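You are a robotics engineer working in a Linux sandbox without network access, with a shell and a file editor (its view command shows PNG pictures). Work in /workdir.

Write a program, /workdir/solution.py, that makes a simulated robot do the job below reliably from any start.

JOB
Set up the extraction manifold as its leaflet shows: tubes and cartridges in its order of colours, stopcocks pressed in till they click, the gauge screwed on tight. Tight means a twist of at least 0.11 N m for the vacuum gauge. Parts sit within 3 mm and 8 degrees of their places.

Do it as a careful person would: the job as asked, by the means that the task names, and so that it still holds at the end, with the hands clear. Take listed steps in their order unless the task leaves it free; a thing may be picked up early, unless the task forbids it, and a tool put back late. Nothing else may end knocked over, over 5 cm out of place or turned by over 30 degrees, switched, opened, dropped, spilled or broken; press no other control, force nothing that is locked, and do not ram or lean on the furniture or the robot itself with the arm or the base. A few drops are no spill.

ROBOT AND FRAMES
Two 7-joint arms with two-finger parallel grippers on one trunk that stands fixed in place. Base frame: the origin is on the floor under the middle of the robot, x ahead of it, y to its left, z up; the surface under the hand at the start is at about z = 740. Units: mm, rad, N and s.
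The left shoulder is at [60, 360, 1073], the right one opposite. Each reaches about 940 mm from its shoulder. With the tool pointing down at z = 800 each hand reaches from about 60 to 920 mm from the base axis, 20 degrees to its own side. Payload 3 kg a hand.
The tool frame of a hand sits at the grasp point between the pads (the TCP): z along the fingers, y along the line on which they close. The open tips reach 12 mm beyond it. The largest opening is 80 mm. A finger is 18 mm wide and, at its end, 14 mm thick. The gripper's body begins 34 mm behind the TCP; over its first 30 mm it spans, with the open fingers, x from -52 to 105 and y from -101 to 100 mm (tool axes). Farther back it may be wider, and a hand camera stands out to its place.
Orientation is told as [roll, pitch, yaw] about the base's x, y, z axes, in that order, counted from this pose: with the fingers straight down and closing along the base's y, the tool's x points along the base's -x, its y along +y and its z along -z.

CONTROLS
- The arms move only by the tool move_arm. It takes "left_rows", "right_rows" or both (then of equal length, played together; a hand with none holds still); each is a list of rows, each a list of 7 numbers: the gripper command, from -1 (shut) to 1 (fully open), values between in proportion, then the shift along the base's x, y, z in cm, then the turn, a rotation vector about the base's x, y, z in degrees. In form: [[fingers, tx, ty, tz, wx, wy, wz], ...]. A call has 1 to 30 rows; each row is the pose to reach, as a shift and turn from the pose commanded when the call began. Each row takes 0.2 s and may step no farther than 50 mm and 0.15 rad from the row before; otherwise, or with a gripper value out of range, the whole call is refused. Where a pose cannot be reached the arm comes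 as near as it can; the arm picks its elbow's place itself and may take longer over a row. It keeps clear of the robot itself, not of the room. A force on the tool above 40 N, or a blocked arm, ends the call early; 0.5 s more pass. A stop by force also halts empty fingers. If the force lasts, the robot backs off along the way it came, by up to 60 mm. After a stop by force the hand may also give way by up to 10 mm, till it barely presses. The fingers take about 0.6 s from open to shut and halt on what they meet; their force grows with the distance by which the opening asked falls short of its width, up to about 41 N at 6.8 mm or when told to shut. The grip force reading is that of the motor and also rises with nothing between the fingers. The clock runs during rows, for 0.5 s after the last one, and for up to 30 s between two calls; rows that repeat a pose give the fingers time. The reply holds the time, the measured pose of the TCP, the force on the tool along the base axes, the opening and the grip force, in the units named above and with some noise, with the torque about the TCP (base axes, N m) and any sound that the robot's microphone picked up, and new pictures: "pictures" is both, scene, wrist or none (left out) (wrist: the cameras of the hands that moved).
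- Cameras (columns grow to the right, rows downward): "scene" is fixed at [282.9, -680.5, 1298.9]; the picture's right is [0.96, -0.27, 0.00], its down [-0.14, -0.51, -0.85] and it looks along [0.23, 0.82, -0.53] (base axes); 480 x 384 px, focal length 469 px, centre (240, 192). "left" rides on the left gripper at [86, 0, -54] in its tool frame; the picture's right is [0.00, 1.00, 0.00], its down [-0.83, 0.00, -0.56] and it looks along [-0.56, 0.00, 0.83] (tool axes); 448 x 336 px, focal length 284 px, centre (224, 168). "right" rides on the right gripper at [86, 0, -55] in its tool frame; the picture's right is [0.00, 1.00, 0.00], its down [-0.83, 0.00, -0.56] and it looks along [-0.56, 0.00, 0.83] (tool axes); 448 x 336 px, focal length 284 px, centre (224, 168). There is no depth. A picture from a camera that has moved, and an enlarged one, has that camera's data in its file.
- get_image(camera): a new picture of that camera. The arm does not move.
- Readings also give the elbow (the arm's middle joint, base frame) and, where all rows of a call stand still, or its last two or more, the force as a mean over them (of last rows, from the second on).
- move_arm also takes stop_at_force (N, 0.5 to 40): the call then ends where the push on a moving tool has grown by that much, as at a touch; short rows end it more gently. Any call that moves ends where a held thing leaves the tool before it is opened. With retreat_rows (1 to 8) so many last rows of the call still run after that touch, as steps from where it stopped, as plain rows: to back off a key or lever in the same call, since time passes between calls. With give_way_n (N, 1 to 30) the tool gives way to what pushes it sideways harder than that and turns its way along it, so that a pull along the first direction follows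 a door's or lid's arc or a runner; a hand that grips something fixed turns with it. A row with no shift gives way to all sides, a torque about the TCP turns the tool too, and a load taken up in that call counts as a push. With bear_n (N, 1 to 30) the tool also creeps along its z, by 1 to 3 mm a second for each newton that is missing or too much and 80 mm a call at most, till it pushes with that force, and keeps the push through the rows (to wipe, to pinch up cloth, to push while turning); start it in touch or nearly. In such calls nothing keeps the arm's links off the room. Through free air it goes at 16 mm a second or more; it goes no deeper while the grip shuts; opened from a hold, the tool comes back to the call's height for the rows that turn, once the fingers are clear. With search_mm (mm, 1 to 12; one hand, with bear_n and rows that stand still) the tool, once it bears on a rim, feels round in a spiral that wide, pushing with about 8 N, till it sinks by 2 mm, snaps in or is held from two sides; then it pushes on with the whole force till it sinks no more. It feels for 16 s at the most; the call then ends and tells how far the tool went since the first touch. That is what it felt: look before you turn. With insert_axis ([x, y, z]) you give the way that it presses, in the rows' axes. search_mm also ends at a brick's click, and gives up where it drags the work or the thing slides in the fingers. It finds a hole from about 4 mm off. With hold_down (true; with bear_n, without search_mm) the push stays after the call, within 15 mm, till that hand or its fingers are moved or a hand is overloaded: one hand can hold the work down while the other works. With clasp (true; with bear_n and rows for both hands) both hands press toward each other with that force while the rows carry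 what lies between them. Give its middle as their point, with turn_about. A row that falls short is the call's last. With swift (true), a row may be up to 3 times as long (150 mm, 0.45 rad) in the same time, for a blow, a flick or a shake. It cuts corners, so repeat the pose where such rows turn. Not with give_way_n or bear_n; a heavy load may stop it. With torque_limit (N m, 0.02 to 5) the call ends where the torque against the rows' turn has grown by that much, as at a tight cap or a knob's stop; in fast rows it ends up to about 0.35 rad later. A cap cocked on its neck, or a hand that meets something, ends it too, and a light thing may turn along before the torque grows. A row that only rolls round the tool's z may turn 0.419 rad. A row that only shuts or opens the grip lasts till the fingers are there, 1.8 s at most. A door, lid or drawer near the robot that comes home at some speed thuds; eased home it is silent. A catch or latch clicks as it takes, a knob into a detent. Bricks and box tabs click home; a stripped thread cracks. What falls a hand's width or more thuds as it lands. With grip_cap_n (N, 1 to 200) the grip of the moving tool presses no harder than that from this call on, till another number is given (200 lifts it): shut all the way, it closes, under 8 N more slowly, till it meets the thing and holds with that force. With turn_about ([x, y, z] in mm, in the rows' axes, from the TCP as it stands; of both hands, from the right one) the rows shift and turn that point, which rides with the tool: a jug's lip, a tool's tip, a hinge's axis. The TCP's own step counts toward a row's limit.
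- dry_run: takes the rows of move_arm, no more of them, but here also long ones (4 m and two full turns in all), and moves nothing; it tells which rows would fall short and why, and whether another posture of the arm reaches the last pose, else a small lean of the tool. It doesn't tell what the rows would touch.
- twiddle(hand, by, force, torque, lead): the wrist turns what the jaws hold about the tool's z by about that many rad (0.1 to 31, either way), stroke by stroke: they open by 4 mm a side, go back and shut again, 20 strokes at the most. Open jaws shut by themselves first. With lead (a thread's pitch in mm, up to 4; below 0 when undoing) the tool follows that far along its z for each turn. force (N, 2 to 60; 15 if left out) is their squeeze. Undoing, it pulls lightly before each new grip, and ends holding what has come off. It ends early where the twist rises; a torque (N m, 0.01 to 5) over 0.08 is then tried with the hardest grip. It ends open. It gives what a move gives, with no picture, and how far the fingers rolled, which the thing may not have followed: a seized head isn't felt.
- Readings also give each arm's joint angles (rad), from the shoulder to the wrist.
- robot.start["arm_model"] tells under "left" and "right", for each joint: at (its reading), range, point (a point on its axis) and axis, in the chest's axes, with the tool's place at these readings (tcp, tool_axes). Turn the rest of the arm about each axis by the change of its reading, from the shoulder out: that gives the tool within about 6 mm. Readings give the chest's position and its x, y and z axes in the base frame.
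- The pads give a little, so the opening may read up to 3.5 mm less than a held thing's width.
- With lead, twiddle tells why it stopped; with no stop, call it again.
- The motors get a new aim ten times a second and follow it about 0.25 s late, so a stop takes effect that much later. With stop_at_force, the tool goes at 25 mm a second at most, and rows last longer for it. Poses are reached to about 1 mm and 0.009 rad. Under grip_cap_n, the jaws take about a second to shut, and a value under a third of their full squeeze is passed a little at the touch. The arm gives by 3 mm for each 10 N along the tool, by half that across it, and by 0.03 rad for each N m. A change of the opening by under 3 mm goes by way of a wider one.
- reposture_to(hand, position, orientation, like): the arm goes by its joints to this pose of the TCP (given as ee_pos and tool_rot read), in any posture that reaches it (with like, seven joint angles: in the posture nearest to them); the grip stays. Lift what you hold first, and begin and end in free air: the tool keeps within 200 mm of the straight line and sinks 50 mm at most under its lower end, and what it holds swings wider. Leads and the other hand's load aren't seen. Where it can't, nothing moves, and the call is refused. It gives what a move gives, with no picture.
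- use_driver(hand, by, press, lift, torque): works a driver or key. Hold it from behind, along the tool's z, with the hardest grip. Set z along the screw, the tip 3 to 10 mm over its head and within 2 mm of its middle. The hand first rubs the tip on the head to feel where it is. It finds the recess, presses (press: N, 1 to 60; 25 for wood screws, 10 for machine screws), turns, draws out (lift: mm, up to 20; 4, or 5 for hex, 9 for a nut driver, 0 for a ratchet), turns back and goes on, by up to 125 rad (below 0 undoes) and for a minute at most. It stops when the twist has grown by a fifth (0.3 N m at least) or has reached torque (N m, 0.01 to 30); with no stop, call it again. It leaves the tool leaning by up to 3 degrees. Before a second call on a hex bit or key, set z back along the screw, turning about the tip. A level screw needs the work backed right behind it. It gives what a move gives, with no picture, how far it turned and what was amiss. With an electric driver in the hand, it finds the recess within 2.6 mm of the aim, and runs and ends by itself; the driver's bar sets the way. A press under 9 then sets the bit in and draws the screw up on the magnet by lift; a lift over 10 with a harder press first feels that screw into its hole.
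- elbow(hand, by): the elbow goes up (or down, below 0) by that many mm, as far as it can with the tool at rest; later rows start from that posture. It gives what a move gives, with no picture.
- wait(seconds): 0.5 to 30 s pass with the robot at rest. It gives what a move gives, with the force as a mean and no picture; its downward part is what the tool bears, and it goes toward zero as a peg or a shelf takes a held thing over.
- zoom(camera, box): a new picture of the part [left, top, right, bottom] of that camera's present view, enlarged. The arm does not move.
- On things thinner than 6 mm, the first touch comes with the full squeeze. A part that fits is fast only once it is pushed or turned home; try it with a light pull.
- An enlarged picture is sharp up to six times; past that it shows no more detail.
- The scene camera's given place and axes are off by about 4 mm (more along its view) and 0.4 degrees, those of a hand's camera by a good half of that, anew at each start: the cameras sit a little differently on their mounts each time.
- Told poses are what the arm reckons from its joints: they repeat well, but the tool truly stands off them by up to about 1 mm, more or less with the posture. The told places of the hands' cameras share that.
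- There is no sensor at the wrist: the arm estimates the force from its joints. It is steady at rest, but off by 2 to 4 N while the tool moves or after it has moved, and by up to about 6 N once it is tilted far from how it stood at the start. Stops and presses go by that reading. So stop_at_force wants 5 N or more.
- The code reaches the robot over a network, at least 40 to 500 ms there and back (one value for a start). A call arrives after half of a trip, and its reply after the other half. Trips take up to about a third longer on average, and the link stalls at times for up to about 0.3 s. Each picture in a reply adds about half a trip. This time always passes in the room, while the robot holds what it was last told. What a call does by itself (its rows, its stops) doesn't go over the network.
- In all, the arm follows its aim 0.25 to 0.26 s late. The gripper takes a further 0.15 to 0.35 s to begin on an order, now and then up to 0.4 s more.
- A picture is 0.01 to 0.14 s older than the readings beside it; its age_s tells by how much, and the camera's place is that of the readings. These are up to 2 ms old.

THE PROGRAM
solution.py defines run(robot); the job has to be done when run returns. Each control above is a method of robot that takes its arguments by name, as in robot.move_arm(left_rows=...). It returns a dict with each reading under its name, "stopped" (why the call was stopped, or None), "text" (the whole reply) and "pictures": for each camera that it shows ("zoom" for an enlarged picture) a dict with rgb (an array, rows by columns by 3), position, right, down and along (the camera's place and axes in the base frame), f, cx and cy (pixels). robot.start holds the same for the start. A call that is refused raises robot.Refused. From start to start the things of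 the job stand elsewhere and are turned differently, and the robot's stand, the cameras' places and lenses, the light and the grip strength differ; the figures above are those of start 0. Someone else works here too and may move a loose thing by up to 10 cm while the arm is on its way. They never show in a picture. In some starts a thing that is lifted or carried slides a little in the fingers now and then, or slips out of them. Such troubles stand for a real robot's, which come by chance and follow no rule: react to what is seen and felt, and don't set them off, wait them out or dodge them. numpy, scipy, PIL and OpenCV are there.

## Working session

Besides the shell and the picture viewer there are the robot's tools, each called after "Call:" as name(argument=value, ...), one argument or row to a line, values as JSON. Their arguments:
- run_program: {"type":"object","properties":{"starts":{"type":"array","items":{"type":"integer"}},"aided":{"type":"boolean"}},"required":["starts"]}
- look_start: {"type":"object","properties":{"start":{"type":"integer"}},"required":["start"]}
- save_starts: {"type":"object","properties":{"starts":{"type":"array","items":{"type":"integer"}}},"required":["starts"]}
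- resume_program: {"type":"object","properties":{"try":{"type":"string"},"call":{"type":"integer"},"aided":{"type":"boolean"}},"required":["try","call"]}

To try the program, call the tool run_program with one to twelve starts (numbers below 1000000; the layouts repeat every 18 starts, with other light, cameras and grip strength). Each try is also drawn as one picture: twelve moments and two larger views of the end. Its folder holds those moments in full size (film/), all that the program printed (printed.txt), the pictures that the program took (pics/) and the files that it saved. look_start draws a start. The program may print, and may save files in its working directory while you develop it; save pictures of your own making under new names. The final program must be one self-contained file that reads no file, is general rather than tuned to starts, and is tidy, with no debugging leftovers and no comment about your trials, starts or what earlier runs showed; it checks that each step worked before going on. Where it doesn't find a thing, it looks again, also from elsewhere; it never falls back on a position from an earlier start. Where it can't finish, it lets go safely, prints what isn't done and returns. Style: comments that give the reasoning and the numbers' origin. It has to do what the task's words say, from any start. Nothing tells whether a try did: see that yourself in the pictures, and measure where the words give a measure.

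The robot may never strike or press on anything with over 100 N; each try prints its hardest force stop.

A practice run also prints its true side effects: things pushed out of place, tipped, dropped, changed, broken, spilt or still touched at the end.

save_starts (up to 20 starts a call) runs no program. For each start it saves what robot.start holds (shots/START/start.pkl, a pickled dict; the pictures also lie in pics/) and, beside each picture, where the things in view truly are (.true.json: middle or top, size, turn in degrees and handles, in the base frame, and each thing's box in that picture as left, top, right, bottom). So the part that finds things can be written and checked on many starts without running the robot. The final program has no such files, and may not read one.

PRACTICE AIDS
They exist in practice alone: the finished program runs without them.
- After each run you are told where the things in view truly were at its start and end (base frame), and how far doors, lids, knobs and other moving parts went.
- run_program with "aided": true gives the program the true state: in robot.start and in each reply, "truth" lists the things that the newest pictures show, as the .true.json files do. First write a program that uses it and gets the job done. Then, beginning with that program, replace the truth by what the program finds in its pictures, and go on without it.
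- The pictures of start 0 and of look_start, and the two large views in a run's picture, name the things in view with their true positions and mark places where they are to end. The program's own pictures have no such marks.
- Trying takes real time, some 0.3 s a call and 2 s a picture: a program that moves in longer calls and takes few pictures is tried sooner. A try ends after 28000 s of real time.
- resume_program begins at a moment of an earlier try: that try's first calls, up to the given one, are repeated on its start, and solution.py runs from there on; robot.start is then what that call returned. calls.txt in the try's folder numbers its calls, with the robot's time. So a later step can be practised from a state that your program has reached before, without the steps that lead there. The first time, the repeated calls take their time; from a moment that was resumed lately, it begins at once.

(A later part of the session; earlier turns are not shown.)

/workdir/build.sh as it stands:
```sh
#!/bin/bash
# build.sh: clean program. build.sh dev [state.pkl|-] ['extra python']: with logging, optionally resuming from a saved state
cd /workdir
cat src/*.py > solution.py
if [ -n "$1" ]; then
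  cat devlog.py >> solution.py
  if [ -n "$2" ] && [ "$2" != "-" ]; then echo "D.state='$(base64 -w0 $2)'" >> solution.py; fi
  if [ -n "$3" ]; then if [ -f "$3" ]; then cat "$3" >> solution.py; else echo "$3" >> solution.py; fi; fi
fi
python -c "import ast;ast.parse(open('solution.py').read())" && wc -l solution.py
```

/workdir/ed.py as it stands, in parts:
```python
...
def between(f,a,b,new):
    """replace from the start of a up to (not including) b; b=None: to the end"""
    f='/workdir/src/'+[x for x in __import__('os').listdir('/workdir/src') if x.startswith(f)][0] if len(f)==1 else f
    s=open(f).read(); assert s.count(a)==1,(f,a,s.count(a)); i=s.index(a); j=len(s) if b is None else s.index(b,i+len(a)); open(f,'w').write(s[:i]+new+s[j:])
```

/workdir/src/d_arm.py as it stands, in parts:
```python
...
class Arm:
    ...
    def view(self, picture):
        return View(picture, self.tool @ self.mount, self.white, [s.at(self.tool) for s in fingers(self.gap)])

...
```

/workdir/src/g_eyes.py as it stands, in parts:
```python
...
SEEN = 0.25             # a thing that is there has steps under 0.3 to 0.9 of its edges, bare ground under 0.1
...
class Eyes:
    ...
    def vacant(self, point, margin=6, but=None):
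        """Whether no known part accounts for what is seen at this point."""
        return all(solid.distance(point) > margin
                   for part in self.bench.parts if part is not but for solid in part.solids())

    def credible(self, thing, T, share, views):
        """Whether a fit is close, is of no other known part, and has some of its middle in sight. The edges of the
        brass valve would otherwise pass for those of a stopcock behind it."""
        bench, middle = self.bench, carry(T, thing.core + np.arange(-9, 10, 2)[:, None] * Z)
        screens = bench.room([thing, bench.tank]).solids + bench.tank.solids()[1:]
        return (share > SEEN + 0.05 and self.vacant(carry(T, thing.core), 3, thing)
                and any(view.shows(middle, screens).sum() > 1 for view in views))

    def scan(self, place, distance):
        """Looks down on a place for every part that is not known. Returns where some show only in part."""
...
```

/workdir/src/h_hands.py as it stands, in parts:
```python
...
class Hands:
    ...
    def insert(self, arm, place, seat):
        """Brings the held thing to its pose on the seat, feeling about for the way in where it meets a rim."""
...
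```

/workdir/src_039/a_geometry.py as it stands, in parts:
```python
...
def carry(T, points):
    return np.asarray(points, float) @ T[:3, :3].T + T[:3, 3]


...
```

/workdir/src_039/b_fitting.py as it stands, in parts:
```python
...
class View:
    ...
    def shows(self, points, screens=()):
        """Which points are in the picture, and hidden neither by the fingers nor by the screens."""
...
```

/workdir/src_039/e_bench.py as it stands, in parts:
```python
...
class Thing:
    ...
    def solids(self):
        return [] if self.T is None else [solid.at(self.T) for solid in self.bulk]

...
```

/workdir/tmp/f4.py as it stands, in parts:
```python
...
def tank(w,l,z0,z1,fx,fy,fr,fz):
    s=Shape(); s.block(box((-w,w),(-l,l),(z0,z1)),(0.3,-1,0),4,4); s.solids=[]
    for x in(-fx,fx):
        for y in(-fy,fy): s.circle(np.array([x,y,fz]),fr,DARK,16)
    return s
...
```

View /workdir/tmp/a1.png

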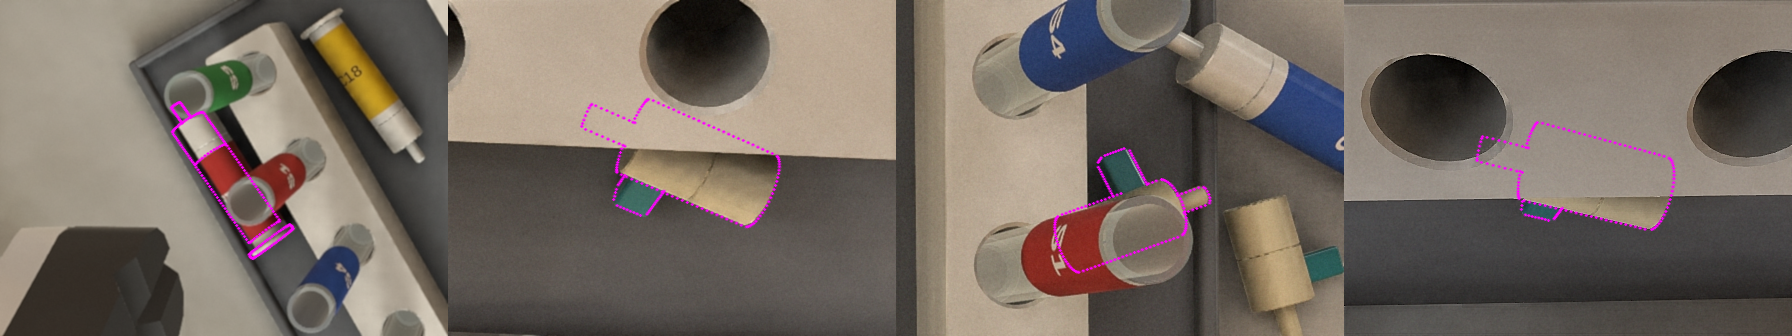

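```bash
cd /workdir; cat > tmp/e5.py <<'EOF'
import sys; sys.path.insert(0,'/workdir')
from ed import *
between('g','    def credible(self','    def scan(self','''    def credible(self, thing, T, share, views):
        """Whether a fit is close, and is neither of another part nor of the brass valve, whose edges would pass
        for those of a stopcock behind it."""
        middle = carry(T, thing.core + np.arange(-9, 10, 2)[:, None] * Z)
        behind = all(view.shows(middle, self.bench.tank.solids()[1:]).sum() < 2 for view in views)
        return share > SEEN + 0.05 and not behind and self.vacant(carry(T, thing.core), 3, thing)

''')
EOF
python3 tmp/e5.py; ./build.sh dev; grep -n -A22 "STEP set_gauge" runs/039_start123/log.txt | cut -c1-190 | sed -E 's/ +/ /g'; grep -A18 "STEP close_lid" runs/039_start104/log.txt | cut -c1-190| sed -E 's/ +/ /g'; grep -n "GAUGE\|def gauge" src/c_things.py; grep -h "slipped" runs/0[23]*_start*/printed.txt | sort | uniq -c
```

```text
2489 solution.py
222:[432 1023s] STEP set_gauge state431 cpu 286 pics 96
223-[432 1023s] PICK gauge
224-[436 1041s] measure gauge [0.85] moved [-0.2 0.1 0.1] [ 0. -0. -0.] at [457. 449. 762.] tilt 0
225-[436 1041s] grasp gauge left cost 3.8 toolz [-0.13 -0.23 -0.97] w 50 axis [ 0.26 -0. -0.97] at [-8.5 0. 31.9]
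226-[441 1053s] holds left p[457.3 450. 823.9] z[-0.13 -0.22 -0.97] F[1.8, -1.0, -1.6] gap 38.8 gf 24.2
227-[442 1053s] grip gauge [0.97, 0.98] slid [ 0.1 -0.1 -0.5] [ 0. -0. 0.] at [457. 449. 807.] tilt 0 
228-[445 1061s] ELBOW left planned/before/after z [1340. 1307. 1336.] [-2.1 -0.4 2.7 2.1 0.1 0.9 -0.5] tool off 0.3
229-[446 1061s] grip gauge [0.95, 0.95] slid [ 0.2 -0. -0. ] [0. 0. 0.] at [500. 65. 857.] tilt 0 
230-[448 1064s] ! move_arm ['stopped in row 7 (left hand): the force on the tool changed by as much as was asked; the commanded pose now li']
231-[448 1064s] lower gauge off [-0.2 0. 3.3] left p[500.2 64.5 854.8] z[-0.13 0.23 -0.97] F[2.3, -1.3, -0.1] gap 39.0 gf 25.0
232-[452 1068s] measure gauge [0.85] moved [ 0.3 -0.1 0.1] [-0. -0. -0.] at [500. 65. 838.] tilt 0
233-[452 1068s] STEP tighten_gauge state451 cpu 293 pics 100
234-[454 1074s] ELBOW left planned/before/after z [1363. 1224. 1303.] [-2.8 1. 2.4 2.5 -0.6 1.5 -0.1] tool off 0.5
235-[528 1382s] ! twiddle ['stopped: the twist at the wrist rose to the torque asked for']
236-[530 1396s] ! twiddle ['stopped: the twist at the wrist rose to the torque asked for']
237-[531 1398s] REVIEW
238-[535 1411s] ELBOW left planned/before/after z [1364. 1320. 1354.] [-2. 0.8 2.8 2.8 -0.9 1.2 0.9] tool off 0.5
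239-[536 1411s] measure stopcock [0.47] moved [-0.6 -1.2 -0. ] [-0. -0. -1.] at [495. 276. 900.] tilt 0
240-[537 1411s] measure stopcock [0.47] moved [-0.8 -0.8 -0. ] [ 0. -0. 1.] at [494. 178. 900.] tilt 0
241-[538 1411s] measure stopcock [0.45] moved [ 1.3 -1.1 -0. ] [-0. -0. -2.] at [496. 236. 899.] tilt 0
242-[539 1411s] measure stopcock [0.53] moved [-1.2 -0.6 -0.1] [-0. -0. 0.] at [494. 139. 900.] tilt 0
243-[540 1411s] measure red cartridge [0.56] moved [ 2. -0.8 -1.1] [-1. 0. 0.] at [503. 277. 943.] tilt 1
244-[541 1411s] measure yellow cartridge [0.66] moved [ 1.3 -1.2 -1.3] [-1. -0. 0.] at [502. 236. 943.] tilt 0
[123 266s] STEP close_lid state122 cpu 65 pics 41
[123 266s] PICK lid
[125 271s] measure lid [0.88] moved [-0.4 1.4 0.1] [-0. 0. -0.] at [538. 321. 768.] tilt 0
[125 271s] grasp lid left cost 3.1 toolz [-0.26 -0.01 -0.97] w 24 axis [-0.26 0. -0.97] at [ 9.2 -0. 34.3]
[130 282s] holds left p[537.4 320.8 826.1] z[-0.27 -0.02 -0.96] F[0.0, -0.4, -1.7] gap 13.9 gf 36.9
[131 282s] grip lid [0.73, 0.73] slid [ 0.4 -0.1 0.5] [ 0. -0. 0.] at [538. 321. 812.] tilt 1 
[132 284s] ! move_arm ['stopped in row 7 (left hand): the held thing left the tool; the commanded pose is now the measured one']
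[132 284s] TROUBLE <run_path>.Trouble: the lid slipped out of the fingers
[136 292s] measure lid [0.89] moved [0.8 0.5 0.3] [ 0. -0. 2.] at [538. 324. 768.] tilt 0
[140 302s] EXAMINE lid [0.89, 0.89, 0.89, 0.89, 0.89, 0.89, 0.89, 0.89] True p [538. 324. 746.] at [538. 324. 769.] tilt 1 
[140 302s] PICK lid
[142 310s] measure lid [0.71] moved [ 1.3 0.8 -0.3] [0. 0. 0.] at [540. 325. 768.] tilt 1
[142 310s] grasp lid left cost 3.1 toolz [-0.25 -0.02 -0.97] w 24 axis [-0.26 0. -0.97] at [ 9.2 -0. 34.3]
[147 321s] holds left p[539.4 324.5 827.5] z[-0.25 -0.01 -0.97] F[0.1, 0.9, -2.4] gap 13.9 gf 37.0
[148 321s] grip lid [0.73, 0.74] slid [-0.1 -0.1 1. ] [ 0. -1. 0.] at [540. 324. 812.] tilt 0 
[150 325s] grip lid [0.64, 0.64] slid [-0.1 -0. 0. ] [-0. -0. 0.] at [500. 109. 913.] tilt 0 
[152 329s] lower lid off [ 0. -0.4 3. ] left p[500.1 108.1 908.9] z[-0.24 -0. -0.97] F[-0.7, 0.3, 5.9] gap 13.9 gf 36.9
[159 348s] measure lid [0.95] moved [0.2 0.6 0.2] [-0. 0. 0.] at [500. 109. 894.] tilt 0
[159 348s] STEP press_stopcock 29.0 state158 cpu 78 pics 50
151:TRAY, LID, CARRIER, GAUGE, STOPCOCK, LEAFLET = (
      1 Then the tank slipped out of the fingers.
      3 Trouble: the blue cartridge slipped out of the fingers.
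      5 Trouble: the blue tube slipped out of the fingers.
      5 Trouble: the carrier slipped out of the fingers.
     11 Trouble: the gauge slipped out of the fingers.
      7 Trouble: the green cartridge slipped out of the fingers.
      4 Trouble: the green tube slipped out of the fingers.
      8 Trouble: the lid slipped out of the fingers.
      8 Trouble: the red cartridge slipped out of the fingers.
      5 Trouble: the red tube slipped out of the fingers.
     27 Trouble: the stopcock slipped out of the fingers.
      6 Trouble: the yellow cartridge slipped out of the fingers.
      4 Trouble: the yellow tube slipped out of the fingers.
```

```bash
cd /workdir; sed -n 1,166p src/c_things.py
```

```text
# --------------------------------------------------------------------------------------------------
# The kit's parts, as measured in enlarged pictures. Each stands upright on its own origin; the long
# ones lie along y, with the tank's front toward -x and its valve toward -y.
# --------------------------------------------------------------------------------------------------

TABLE = 740.0                           # as told
TRAY_DEPTH, RIM_HEIGHT = 6.0, 3.0       # the tray's floor over the table, and its rim over the floor
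TANK_TOP = 133.0                        # its height
PLUG, LID_TOP = 7.0, 19.3               # how deep the lid goes into the tank, and where its ports begin
PLACES = (69.0, 29.0, -29.0, -69.0)     # y of the carrier's holes and the lid's ports, left to right
# The floors of the holes on the tray: in the rack that holds the tubes, and in the empty block before it.
RACK_PLACES = np.array([(60.0, y - 261, 0) for y in (63, 21, -21, -63)])
BLOCK_PLACES = RACK_PLACES + (-95, 0, 0)
COLOURS = {'red': (0, 1, 0), 'yellow': (0, 0, 1), 'green': (0, -1, 0), 'blue': (0, 0, -1)}     # as changes


def rectangle(x, y, z):
    return [(x[0], y[0], z), (x[1], y[0], z), (x[1], y[1], z), (x[0], y[1], z)]


def make_tray():
    """The tray with its three racks; the origin is on its floor where the tank stands."""
    shape = Shape()
    x, y = (-205, 115), (-358, 342)
    shape.polygon(rectangle(x, y, RIM_HEIGHT / 2), DARK, step=12)
    shape.solids.append(box(x, y, (-TRAY_DEPTH, 0)))
    for k, inward in ((0, 5), (1, -5)):
        shape.solids.append(box((x[k], x[k] + inward), y, (0, RIM_HEIGHT)))
        shape.solids.append(box(x, (y[k], y[k] + inward), (0, RIM_HEIGHT)))
    for middle, half_x, half_y, top in ((60, 16, 79, 26), (-35, 16, 79, 30), (-125, 10, 73, 11)):
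        shape.block(box((middle - half_x, middle + half_x), (-261 - half_y, -261 + half_y), (0, top)), BRIGHT, 1, 6)
    for x, y, _ in BLOCK_PLACES:
        shape.circle(np.array([x, y, 30]), 8.7, DARK, 10)
    return shape


def make_tank(closed):
    shape = Shape()
    if closed:
        shape.block(box((-44, 44), (-98, 98), (TANK_TOP, TANK_TOP - PLUG + LID_TOP)), BRIGHT, 1, 4)
    glass = (0.5, -3, 0)                # a little lighter and greener than what lies behind it; faint, so tripled
    shape.boxes.append((box((-44, 44), (-98, 98), (2.5, TANK_TOP)), glass, 1.5, 3))
    for x, y in itertools.product((-30, 30), (-80, 80)):
        shape.circle(np.array([x, y, 2.5]), 8, DARK, 16)
    shape.block(box((-11, 11), (-156, -130), (48, 71.5)), COLOURS['yellow'], 1.5)
    return shape


# Glass hides nothing, so the tank's bulk is kept apart from its shape: body, valve, pipe and spout.
TANK_BULK = [box((-44, 44), (-98, 98), (0, TANK_TOP)), box((-11, 11), (-156, -130), (48, 71.5)),
             rod((0, -143, 70), (0, -143, 82), 5), rod((0, -130, 60), (0, -98, 60), 6),
             rod((0, -143, 60), (38, -143, 60), 5)]


# The finished manifold adds the lid, and over it the row of stopcocks and cartridges.
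MANIFOLD_BULK = [*TANK_BULK, box((-44, 44), (-98, 98), (0, 146)), box((-17, 11), (-80, 80), (0, 238))]


def make_lid():
    shape = Shape()
    shape.block(box((-44, 44), (-98, 98), (PLUG, LID_TOP)), BRIGHT, 1, 4)
    shape.solids += [box((-37, 37), (-91, 91), (0, PLUG)), box((-21, 21), (-7, 7), (LID_TOP, 43))]
    return shape


def make_held_lid():
    """From the hand that holds it, its ports show well, while its lower edge merges with the tank's rim."""
    shape = Shape()
    shape.polygon(rectangle((-43.5, 43.5), (-97.5, 97.5), LID_TOP - 0.3), BRIGHT, step=4)
    for y in PLACES:
        shape.circle(np.array([0, y, LID_TOP]), 3.4, DARK, 16)
    shape.solids.append(LID.solids[-1])
    return shape


def make_carrier():
    shape = Shape()
    shape.block(box((-20, 20), (-88, 88), (50, 56)), BRIGHT, 1, 4)
    shape.block(box((-34, 34), (-88, 88), (0, 3.4)), BRIGHT, 0.5, 4)
    shape.solids += [box((-7, 7), (-7, 7), (3.4, 112))]
    for y in PLACES:
        shape.circle(np.array([0, y, 56]), 8.9, DARK, 20)
    return shape


def make_gauge():
    shape = Shape()
    shape.solids += [rod(11 * Z, 32 * Z, 20), rod(0 * Z, 11 * Z, 9)]
    shape.circle(32 * Z, 17.5, BRIGHT, 48)
    return shape


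def make_tube(colour):
    shape = Shape()
    shape.barrel(54, 97.9, 8.1, COLOURS[colour], (True, False))
    shape.band(97.9, 8.1, -1, COLOURS[colour], 48)
    shape.barrel(97.9, 100, 8, ANY, (False, True), 1)
    shape.barrel(0.7, 54, 8, ANY, (True, False), 3)         # clear glass, which shows faintly
    return shape


def make_stopcock():
    """The origin is at the shoulder over the tip, and the handle points along x."""
    shape = Shape()
    shape.barrel(0, 25, 7, COLOURS['yellow'], step=1)
    shape.barrel(-8.8, 0, 2.2, COLOURS['yellow'], (True, False), 1)
    shape.block(box((5, 16.8), (-2.3, 2.3), (3.1, 9.9)), (-0.3, -1, -0.3), 0.5, 0.6)
    return shape


def make_cartridge(colour):
    """The origin is at the shoulder over the tip."""
    shape = Shape()
    shape.barrel(18, 60, 7.8, COLOURS[colour], (False, False))
    shape.band(18, 7.8, 1, COLOURS[colour])
    shape.band(60, 7.8, -1, COLOURS[colour])
    shape.barrel(0, 18, 7.75, ANY, (True, False), 1.2)
    shape.barrel(64, 66, 10.5, ANY)
    shape.barrel(-9.8, 0, 2.2, ANY, (True, False), 0.8)
    shape.solids.append(rod(60 * Z, 64 * Z, 7.75))
    return shape


def on_board(u, v):
    """A point of the leaflet, u to the right of its middle and v up its 30 degree slope."""
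    u, v = np.broadcast_arrays(u, v)
    return np.stack([0.5 * v, -u, 3 + 0.866 * v], -1)


# Where the leaflet's third picture draws the tubes, from the left to the valve, and a bare patch of its paper.
DRAWN_TUBES = [on_board(u + np.tile((-1, 0, 1), 3), v + np.repeat((-3, 0, 3), 3))
               for u, v in ((23.5, 240), (35, 238), (52, 234), (63.5, 231))]
BARE_PAPER = on_board(np.linspace(10, 80, 8), 184)


def make_leaflet():
    """The origin is on the table under the middle of the board's foot. It is known by its dark prints."""
    shape, face = Shape(), np.array([-0.866, 0, 0.5])
    tank = np.array([(-192, 200), (-192, 236), (-180, 248), (-125, 235), (-125, 199), (-137, 187.5)])
    for corners in (tank, tank + (100.5, 0), tank + (201, 0), [(-195, 277), (124, 277), (124, 296), (-195, 296)],
                    [(8, 15), (147, 15), (147, 77), (8, 77)],
                    [(-138, 27), (-138, 58), (-128, 66), (-78, 57), (-78, 27), (-88, 17)]):
        shape.polygon(on_board(*np.transpose(corners)), DARK, face, 8)
    shape.solids.append(Solid(pose(on_board(0, 151) - 4 * face, axes(on_board(0, 1) - 3 * Z, face)), (3, 212, 153)))
    shape.solids.append(box((20, 160), (-150, 150), (0, 30)))       # its foot plate
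    return shape


TRAY, LID, CARRIER, GAUGE, STOPCOCK, LEAFLET = (
    make_tray(), make_lid(), make_carrier(), make_gauge(), make_stopcock(), make_leaflet())
TANK, CLOSED_TANK, HELD_LID = make_tank(False), make_tank(True), make_held_lid()
TUBES = {colour: make_tube(colour) for colour in COLOURS}
CARTRIDGES = {colour: make_cartridge(colour) for colour in COLOURS}


# How each colour leans on the two colour differences of `tones`.
HUES = {'red': unit((1, 0.5)), 'yellow': unit((0.3, 1)), 'green': unit((-1, 0.15)), 'blue': unit((-0.3, -1)),
        'teal': unit((-1, -0.55))}


def hue(tone, name):
    """How strongly these tones have that colour; nothing if they are over 25 degrees off it."""
    along = tone[..., 1:] @ HUES[name]
    return np.where(along > 0.9 * np.linalg.norm(tone[..., 1:], axis=-1), along, 0)
```

```bash
cd /workdir && ./build.sh && python3 -m pyflakes solution.py; awk 'length>120' solution.py | head; wc -l solution.py; grep -n "devlog\|pickle\|open(" solution.py | head; grep -n "print(" solution.py
```

```text
2339 solution.py
2339 solution.py
2046:                print(f'Trouble: {trouble}.')
2312:                print(f'Trouble: {trouble}.')
2329:                print(f'Trouble: {trouble}.')
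2337:        print(f'Stopping: {trouble}.')
2339:    print(f'Not done: {", ".join(job.undone())}.' if job.undone() else 'The manifold is set up.')
python3.13: No module named pyflakes
```

```bash
cd /workdir && sed -n 1,480p solution.py
```

```text
import itertools
import re
from contextlib import suppress

import cv2
import numpy as np
from scipy.ndimage import maximum_filter1d
from scipy.spatial.transform import Rotation

# --------------------------------------------------------------------------------------------------
# Geometry. A pose is a 4 x 4 matrix; lengths are in mm, angles in degrees unless a name says rad.
# --------------------------------------------------------------------------------------------------

X, Y, Z = np.eye(3)
DOWN = np.diag([-1.0, 1.0, -1.0])       # the tool's axes when roll, pitch and yaw read zero


def unit(v):
    v = np.asarray(v, float)
    return v / np.maximum(np.linalg.norm(v, axis=-1, keepdims=True), 1e-12)


def about(axis, degrees):
    return Rotation.from_rotvec(unit(axis) * np.radians(degrees)).as_matrix()


def rotvec(R):
    return Rotation.from_matrix(R).as_rotvec()


def pose(p=(0, 0, 0), R=None):
    T = np.eye(4)
    T[:3, 3] = p
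    if R is not None:
        T[:3, :3] = R
    return T


def inverse(T):
    return pose(-T[:3, :3].T @ T[:3, 3], T[:3, :3].T)


def carry(T, points):
    return np.asarray(points, float) @ T[:3, :3].T + T[:3, 3]


def shifted(T, shift):
    return pose(T[:3, 3] + shift, T[:3, :3])


def apart(A, B):
    """How far two poses are from each other, in mm; a degree counts as 2 mm."""
    turn = np.degrees(np.linalg.norm(rotvec(A[:3, :3] @ B[:3, :3].T)))
    return max(np.linalg.norm(A[:3, 3] - B[:3, 3]), 2 * turn)


def axes(z, x):
    """Right-handed axes with this z, and with x as near to the given one as can be."""
    z = unit(z)
    y = unit(np.cross(z, x))
    return np.column_stack([np.cross(y, z), y, z])


def heading(v):
    return np.degrees(np.arctan2(v[1], v[0]))


def angle(a, b):
    return np.degrees(np.arccos(np.clip(unit(a) @ unit(b), -1, 1)))


def flat(T, height):
    """The pose, stood upright at that height."""
    return pose((*T[:2, 3], height), about(Z, heading(T[:3, 0])))


def wrapped(degrees, period=360):
    return (degrees + period / 2) % period - period / 2


class Solid:
    """A box, or (if round) a cylinder along its own z."""

    def __init__(self, T, half, round_=False):
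        self.T, self.half, self.round = T, np.asarray(half, float), round_

    def at(self, T):
        return Solid(T @ self.T, self.half, self.round)

    def distance(self, points):
        """Signed distance of the points from the surface."""
        q = np.abs((points - self.T[:3, 3]) @ self.T[:3, :3])
        if self.round:
            d = np.stack([np.hypot(q[..., 0], q[..., 1]) - self.half[0], q[..., 2] - self.half[2]], -1)
        else:
            d = q - self.half
        return np.sqrt((np.maximum(d, 0) ** 2).sum(-1)) + np.minimum(d.max(-1), 0)

    def grown(self, margin):
        return Solid(self.T, np.maximum(self.half + margin, 0.01), self.round)

    def span(self, starts, ways):
        """At which multiples of their ways lines enter and leave the solid; a miss leaves first."""
        o, d = (starts - self.T[:3, 3]) @ self.T[:3, :3], ways @ self.T[:3, :3]
        d = np.where(np.abs(d) < 1e-6, 1e-6, d)
        a, b = (-self.half - o) / d, (self.half - o) / d
        enter, leave = np.minimum(a, b).max(-1), np.maximum(a, b).min(-1)
        if self.round:
            dd, od, oo = ((u[..., :2] * v[..., :2]).sum(-1) for u, v in ((d, d), (o, d), (o, o)))
            root = np.sqrt(np.maximum(od ** 2 - dd * (oo - self.half[0] ** 2), 0))
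            enter, leave = np.maximum(enter, (-od - root) / dd), np.minimum(leave, (-od + root) / dd)
        return enter, leave

    def hides(self, eye, points):
        enter, leave = self.span(eye, points - eye)
        return (enter < leave) & (enter < 1) & (leave > 0)

    def skin(self, step):
        """Points on the surface, at most `step` apart."""
        ticks = [np.linspace(-h, h, int(np.ceil(2 * h / step)) + 1) for h in self.half]
        if self.round:
            r = self.half[0]
            t = np.linspace(0, 2 * np.pi, max(8, int(np.ceil(2 * np.pi * r / step))), endpoint=False)
            points = [(r * np.cos(a), r * np.sin(a), z) for a in t for z in ticks[2]]
            points += [(0, 0, -self.half[2]), (0, 0, self.half[2])]
        else:
            points = np.array(list(itertools.product(*ticks)))
            points = points[(np.abs(points) > self.half - 1e-6).any(1)]
        return carry(self.T, points)


def box(x, y, z):
    """The box that spans these three ranges."""
    spans = np.array([x, y, z], float)
    return Solid(pose(spans.mean(1)), np.abs(spans[:, 1] - spans[:, 0]) / 2)


def rod(start, end, radius):
    start, end = np.asarray(start, float), np.asarray(end, float)
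    way = unit(end - start)
    R = axes(way, X if abs(way[0]) < 0.9 else Y)
    return Solid(pose((start + end) / 2, R), (radius, radius, np.linalg.norm(end - start) / 2), True)


def riding(poses, points):
    """The same points carried by each of the poses: poses by points by 3."""
    return points @ poses[:, :3, :3].transpose(0, 2, 1) + poses[:, None, :3, 3]


class Relief:
    """How high the solids stand over each square mm of the table.

    The hand comes down on things from straight above, so whatever is over the relief is also free
    all the way up.
    """
    CORNER, SIZE = np.array([0, -1000]), np.array([1200, 2000])

    def __init__(self, solids, floor):
        self.heights = np.full(self.SIZE, floor, np.float32)
        for solid in solids:
            corners = carry(solid.T, solid.half * list(itertools.product((-1, 1), repeat=3)))
            (x0, y0), (x1, y1) = self.cells(corners.min(0)), self.cells(corners.max(0)) + 1
            grid = np.moveaxis(np.mgrid[x0:x1, y0:y1, :1], 0, -1)[:, :, 0] + (*self.CORNER + 0.5, 0)
            enter, leave = solid.span(grid, Z)
            patch = self.heights[x0:x1, y0:y1]
            np.maximum(patch, np.where(enter < leave, leave, floor), out=patch)

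    def cells(self, points):
        return np.clip((points[..., :2] - self.CORNER).astype(int), 0, self.SIZE - 1)

    def under(self, points):
        cells = self.cells(points)
        return self.heights[cells[..., 0], cells[..., 1]]

    def rise(self, poses, points):
        """How far each pose would have to rise for the points that ride on it to be clear."""
        poses = np.reshape(poses, (-1, 4, 4))
        lots = (riding(poses[k:k + 200], points) for k in range(0, len(poses), 200))
        return np.concatenate([np.zeros(0)] + [(self.under(lot) - lot[..., 2]).max(1) for lot in lots])

# --------------------------------------------------------------------------------------------------
# Pictures, and fitting a shape's outline to them
# --------------------------------------------------------------------------------------------------

# What changes across an edge, as weights on (brightness, red against green, yellow against blue)
# for the inner side against the outer one. ANY takes a change of whatever kind.
BRIGHT, DARK, ANY = (1, 0, 0), (-1, 0, 0), (0, 0, 0)


def sample(image, pixels):
    """The image at these (column, row) places; pixel centres lie at halves."""
    if not pixels.size:
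        return np.zeros(pixels.shape[:-1] + image.shape[2:], image.dtype)
    where = np.ascontiguousarray(np.clip(pixels, -9, 1e4).reshape(-1, pixels.shape[-2], 2) - 0.5, np.float32)
    values = cv2.remap(image, where, None, cv2.INTER_LINEAR, borderMode=cv2.BORDER_REPLICATE)
    return values.reshape(pixels.shape[:-1] + image.shape[2:])


def tones(rgb):
    """Brightness and two colour differences of white-balanced pixels (white is 1).

    The differences are divided by the brightness, so that shade does not change them; the 0.15
    keeps the grain of dark pixels from counting as colour.
    """
    r, g, b = np.moveaxis(rgb, -1, 0)
    light = (r + g + b) / 3
    return np.stack([light, (r - g) / (light + 0.15), ((r + g) / 2 - b) / (light + 0.15)], -1)


def contrast(fall, change):
    """How strongly these falls of the tones show the expected change."""
    fall = fall * np.float32((1.0, 0.8, 0.8))           # the colour differences are the grainier
    return np.where(change.any(-1), (fall * np.float32(change)).sum(-1), np.sqrt((fall * fall).sum(-1)))


class View:
    """A picture with its camera's pose (axes: right, down, along), less what the fingers cover."""

    def __init__(self, picture, camera, white, covers=()):
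        self.rgb, self.camera, self.eye = picture['rgb'], camera, camera[:3, 3]
        self.f, self.centre = picture['f'], np.array([picture['cx'], picture['cy']])
        self.tones = tones(cv2.GaussianBlur(self.rgb.astype(np.float32), (0, 0), 0.8) / np.float32(white))
        self.clear = np.zeros(self.rgb.shape[:2], np.uint8)
        self.clear[4:-4, 4:-4] = 1
        for solid in covers:
            corners = np.clip(self.pixels(solid.skin(1000)), -2e4, 2e4).astype(np.int32)
            cv2.fillConvexPoly(self.clear, cv2.convexHull(corners), 0)

    def depth(self, points):
        return (points - self.eye) @ self.camera[:3, 2]

    def pixels(self, points):
        q = (np.asarray(points, float) - self.eye) @ self.camera[:3, :3]
        return self.centre + self.f * q[..., :2] / np.maximum(q[..., 2:], 1e-3)

    def point(self, pixels, height):
        """Where the pixels' lines of sight come down to that height."""
        sight = (np.asarray(pixels) - self.centre) / self.f @ self.camera[:3, :2].T + self.camera[:3, 2]
        return self.eye + sight * (height - self.eye[2]) / np.minimum(sight[..., 2:], -1e-3)

    def scale(self, height):
        """How many mm a pixel covers at that height."""
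        return np.linalg.norm(self.point(self.centre, height) - self.eye) / self.f

    def shows(self, points, screens=()):
        """Which points are in the picture, and hidden neither by the fingers nor by the screens."""
        points = np.asarray(points, float)
        seen = sample(self.clear, self.pixels(points)) > 0
        for solid in screens:
            if seen.any():
                seen[seen] = ~solid.hides(self.eye, points[seen])
        return seen

    def at(self, points):
        return sample(self.tones, self.pixels(points))

    def across(self, points, tangents, inward):
        """The directions in the picture along edges, and across them from the inside out."""
        start = self.pixels(points)
        along = unit(self.pixels(points + 0.1 * tangents) - start)
        normal = along[:, ::-1] * (1, -1)
        side = (normal * (self.pixels(points + 0.1 * inward) - start)).sum(1, keepdims=True)
        return along, np.where(side > 0, -normal, normal)


class Shape:
    """A thing's solids, and those of its edges that show well in a picture."""

    def __init__(self):
        self.solids, self.marks, self.boxes, self.barrels = [], [], [], []

    def line(self, start, end, inward, change, face=(0, 0, 0), step=2.0):
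        """A straight edge; if it lies on a face, that face's normal tells from where it is seen."""
        start, end = np.asarray(start, float), np.asarray(end, float)
        n = max(3, int(np.linalg.norm(end - start) / step))
        for t in (np.arange(n) + 0.5) / n:
            self.marks.append([start + t * (end - start), unit(end - start), inward, change, face])

    def polygon(self, corners, change, face=Z, step=2.0):
        """The sides of a convex patch on a face."""
        corners = np.asarray(corners, float)
        for start, end in zip(corners, np.roll(corners, -1, 0)):
            inward = unit(np.cross(face, end - start))
            self.line(start, end, inward * np.sign(inward @ (corners.mean(0) - start)), change, face, step)

    def circle(self, centre, radius, change, count=24):
        """A circle on a face that looks along z."""
        for t in np.arange(count) * 2 * np.pi / count:
            out = np.array([np.cos(t), np.sin(t), 0])
            self.marks.append([centre + radius * out, np.cross(Z, out), -out, change, Z])

    def band(self, z, radius, inward, change, count=32):
        """The border of a band of colour round a barrel; `inward` is +1 if the band lies above it."""
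        for t in np.arange(count) * 2 * np.pi / count:
            out = np.array([np.cos(t), np.sin(t), 0])
            self.marks.append([z * Z + radius * out, np.cross(Z, out), inward * Z, change, out])

    def block(self, solid, change, bevel=0.0, step=2.0):
        self.solids.append(solid)
        self.boxes.append((solid, change, bevel, step))

    def barrel(self, low, high, radius, change, ends=(True, True), step=1.5):
        """A cylinder along z; `ends` tells whether its low and its high rim belong to its outline."""
        self.solids.append(rod(low * Z, high * Z, radius))
        self.barrels.append((low, high, radius, change, ends, step))

    def outline(self, eye):
        """Points, tangents, inward directions and changes of the edges that are seen from the eye."""
        parts = []

        def add(points, tangents, inward, change):
            parts.append(np.stack(np.broadcast_arrays(points, tangents, inward, np.array(change, float)), 1))

        if self.marks:
            marks = np.array(self.marks, float)
            facing = (unit(eye - marks[:, 0]) * marks[:, 4]).sum(1)
            parts.append(marks[(facing > 0.25) | ~marks[:, 4].any(1), :4])
        for solid, change, bevel, step in self.boxes:
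            R, half, e = solid.T[:3, :3], solid.half, carry(inverse(solid.T), eye)
            for k, s, t in itertools.product(range(3), (-1, 1), (-1, 1)):
                i, j = (k + 1) % 3, (k + 2) % 3
                if (s * e[i] > half[i]) != (t * e[j] > half[j]):        # one face shows, one does not
                    along, corner = np.eye(3)[k], np.zeros(3)
                    corner[i], corner[j] = s * (half[i] - bevel), t * (half[j] - bevel)
                    out = unit(np.cross(along, e - corner))
                    out *= np.sign(out @ corner)
                    reach = half[k] - bevel - 0.5
                    ticks = np.linspace(-reach, reach, max(3, int(2 * reach / step)))[:, None]
                    add(carry(solid.T, corner + bevel * out + ticks * along), R @ along, -R @ out, change)
        for low, high, radius, change, ends, step in self.barrels:
            off = np.hypot(eye[0], eye[1])
            if off > 1.2 * radius:
                ticks = np.linspace(low + 0.7, high - 0.7, max(3, int((high - low) / step)))[:, None]
                for side in (-1, 1):
                    t = np.arctan2(eye[1], eye[0]) + side * np.arccos(radius / off)
                    out = np.array([np.cos(t), np.sin(t), 0])
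                    add(radius * out + ticks * Z, Z, -out, change)
            t = np.linspace(0, 2 * np.pi, max(12, int(2 * np.pi * radius / step * 1.3)), endpoint=False)
            out = np.column_stack([np.cos(t), np.sin(t), 0 * t])
            for z, sign, used in ((low, -1, ends[0]), (high, 1, ends[1])):
                rim = radius * out + z * Z
                sight = unit(eye - rim)
                wall = (sight * out).sum(1)
                keep = ((wall > 0) != (sign * sight[:, 2] > 0)) & (np.abs(wall) > 0.12) & used
                add(rim[keep], np.cross(Z, out[keep]), -out[keep] - sign * Z, change)
        edges = np.concatenate(parts)
        for solid in self.solids:
            edges = edges[~solid.grown(-0.35).hides(eye, edges[:, 0])]      # shrunk, to spare its own outline
        return edges


class Trace:
    """The steps in a picture that lie across a shape's edges, within `reach` mm of each edge point."""

    def __init__(self, shape, T, view, reach, screens=()):
        edges = shape.outline(carry(inverse(T), view.eye))
        edges = edges[view.shows(carry(T, edges[:, 0]), screens)]
        self.view, self.local = view, edges[:, 0]
        if not len(edges):
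            return
        points, R = carry(T, self.local), T[:3, :3]
        self.start, self.scale = view.pixels(points), view.depth(points) / view.f       # mm a pixel
        along, self.normal = view.across(points, edges[:, 1] @ R.T, edges[:, 2] @ R.T)
        half = int(np.clip(reach / np.median(self.scale), 3, 70)) + 2
        steps = np.arange(-half, half + 1.0)
        ray = self.start[:, None] + steps[:, None] * self.normal[:, None]
        profile = sum(sample(view.tones, ray + k * along[:, None]) for k in (-2, -1, 0, 1, 2)) / 5
        strength = contrast(profile[:, :-2] - profile[:, 2:], edges[:, None, 3])
        before, here, after = strength[:, :-2], strength[:, 1:-1], strength[:, 2:]
        bend = np.minimum(before - 2 * here + after, -1e-6)
        self.offset = (steps[2:-2] + np.clip((before - after) / (2 * bend), -0.5, 0.5)) * self.scale[:, None]
        # A step of a twentieth of white counts half: grain stays well below it.
        self.weight = np.where((here >= before) & (here > after) & (here > 0),
                               here ** 2 / (here ** 2 + 0.05 ** 2), 0)

    def moved(self, points):
        """How far these places of the edge points lie from where they were traced, across the edge."""
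        return ((self.view.pixels(points) - self.start) * self.normal).sum(-1) * self.scale

    def pull(self, moved, width):
        """For each point, how far off the likeliest step is, and how much it counts."""
        gap = self.offset - moved[:, None]
        width = np.maximum(width, 0.7 * self.scale)[:, None]
        w = self.weight * np.exp(-0.5 * (gap / width) ** 2)
        total = w.sum(1)
        return (w * gap).sum(1) / (total + 1e-9), total / (total + 0.3), w.max(1)


def nudged(T, step, pivot):
    """The pose shifted by step[:3] and turned about the pivot by the rotation vector step[3:] (deg)."""
    R = Rotation.from_rotvec(np.radians(step[3:])).as_matrix()
    return pose(pivot + R @ (T[:3, 3] - pivot) + step[:3], R @ T[:3, :3])


def fit(shape, guess, views, reach, spread, basis=np.eye(3), screens=(), pivot=(0, 0, 0), rounds=3):
    """The pose near the guess at which the shape's edges lie on steps in the pictures.

    `spread` tells how far the guess may be off along and about the columns of `basis`, turning about
    the shape's point `pivot`. Each edge point is drawn to the steps near it, and "near" shrinks from
    `reach` to a fifth of a mm. Returns the pose and the share of edge points that found a step.
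    """
    frame_ = np.kron(np.eye(2), basis) * np.asarray(spread, float)
    pivot = carry(guess, pivot)
    T, state, share = guess, np.zeros(6), 0.0
    for round_ in range(rounds):
        near = max(reach / 2.5 ** round_, 0.6)
        traces = [t for t in (Trace(shape, T, v, near, screens) for v in views) if len(t.local)]
        if sum(len(t.local) for t in traces) < 8:
            return T, 0.0
        for width in np.geomspace(near / 2, max(near / 8, 0.2), 7):
            probes = [nudged(guess, frame_ @ (state + 1e-3 * e), pivot) for e in np.eye(6)]
            normal, drive, found = np.eye(6), -state, []
            for trace in traces:
                moved = trace.moved(carry(T, trace.local))
                slope = np.array([trace.moved(carry(P, trace.local)) - moved for P in probes]).T / 1e-3
                gap, weight, best = trace.pull(moved, width)
                # Neighbouring points share their errors, so each counts as if it were 0.5 mm off.
                weight = weight / (0.5 ** 2 + trace.scale ** 2)
                normal, drive = normal + (slope.T * weight) @ slope, drive + slope.T @ (weight * gap)
                found.append(best)
            state = state + np.linalg.solve(normal, drive)
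            T = nudged(guess, frame_ @ state, pivot)
        share = float(np.concatenate(found).mean())
    return T, share


def search(shape, guesses, views, span, step):
    """Each guess, shifted to its best place on a grid that reaches `span` along x, y and z, as (score, pose)
    and the best first.

    The score, up to 1, tells how many of the shape's edge points have the right change of tone
    between one step inside and one step outside of them.
    """
    ticks = [np.arange(-(s // step), s // step + 1) * step for s in span]
    shifts = np.stack(np.meshgrid(*ticks), -1).reshape(-1, 3)

    def scores(T, places, most):
        total, seen = np.zeros(len(places)), np.full(len(places), 1e-9)
        for view in views:
            edges = shape.outline(carry(inverse(T), view.eye))
            if not len(edges):
                continue
            edges = edges[np.linspace(0, len(edges) - 1, most).astype(int)]
            points = carry(T, edges[:, 0])
            normal = view.across(points, edges[:, 1] @ T[:3, :3].T, edges[:, 2] @ T[:3, :3].T)[1]
            normal *= np.maximum(0.8 * step * view.f / view.depth(points), 1.2)[:, None]
            pixels = view.pixels(places[:, None] + points)
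            fall = contrast(sample(view.tones, pixels - normal) - sample(view.tones, pixels + normal), edges[:, 3])
            clear = sample(view.clear, pixels)
            total += (clear * fall / (np.abs(fall) + 0.1)).mean(1)
            seen += clear.mean(1)
        return total / np.maximum(seen, 0.8)

    found = []
    for T in guesses:
        # A first pass with few edge points leaves only the promising places for the full count.
        places = shifts[np.argsort(-scores(T, shifts, 40))[:150]] if len(shifts) > 300 else shifts
        score = scores(T, places, 160)
        found.append((score.max(), shifted(T, places[score.argmax()])))
    return sorted(found, key=lambda hit: -hit[0])


# --------------------------------------------------------------------------------------------------
# The kit's parts, as measured in enlarged pictures. Each stands upright on its own origin; the long
# ones lie along y, with the tank's front toward -x and its valve toward -y.
# --------------------------------------------------------------------------------------------------

TABLE = 740.0                           # as told
TRAY_DEPTH, RIM_HEIGHT = 6.0, 3.0       # the tray's floor over the table, and its rim over the floor
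TANK_TOP = 133.0                        # its height
PLUG, LID_TOP = 7.0, 19.3               # how deep the lid goes into the tank, and where its ports begin
PLACES = (69.0, 29.0, -29.0, -69.0)     # y of the carrier's holes and the lid's ports, left to right
# The floors of the holes on the tray: in the rack that holds the tubes, and in the empty block before it.
RACK_PLACES = np.array([(60.0, y - 261, 0) for y in (63, 21, -21, -63)])
BLOCK_PLACES = RACK_PLACES + (-95, 0, 0)
COLOURS = {'red': (0, 1, 0), 'yellow': (0, 0, 1), 'green': (0, -1, 0), 'blue': (0, 0, -1)}     # as changes


def rectangle(x, y, z):
    return [(x[0], y[0], z), (x[1], y[0], z), (x[1], y[1], z), (x[0], y[1], z)]
```

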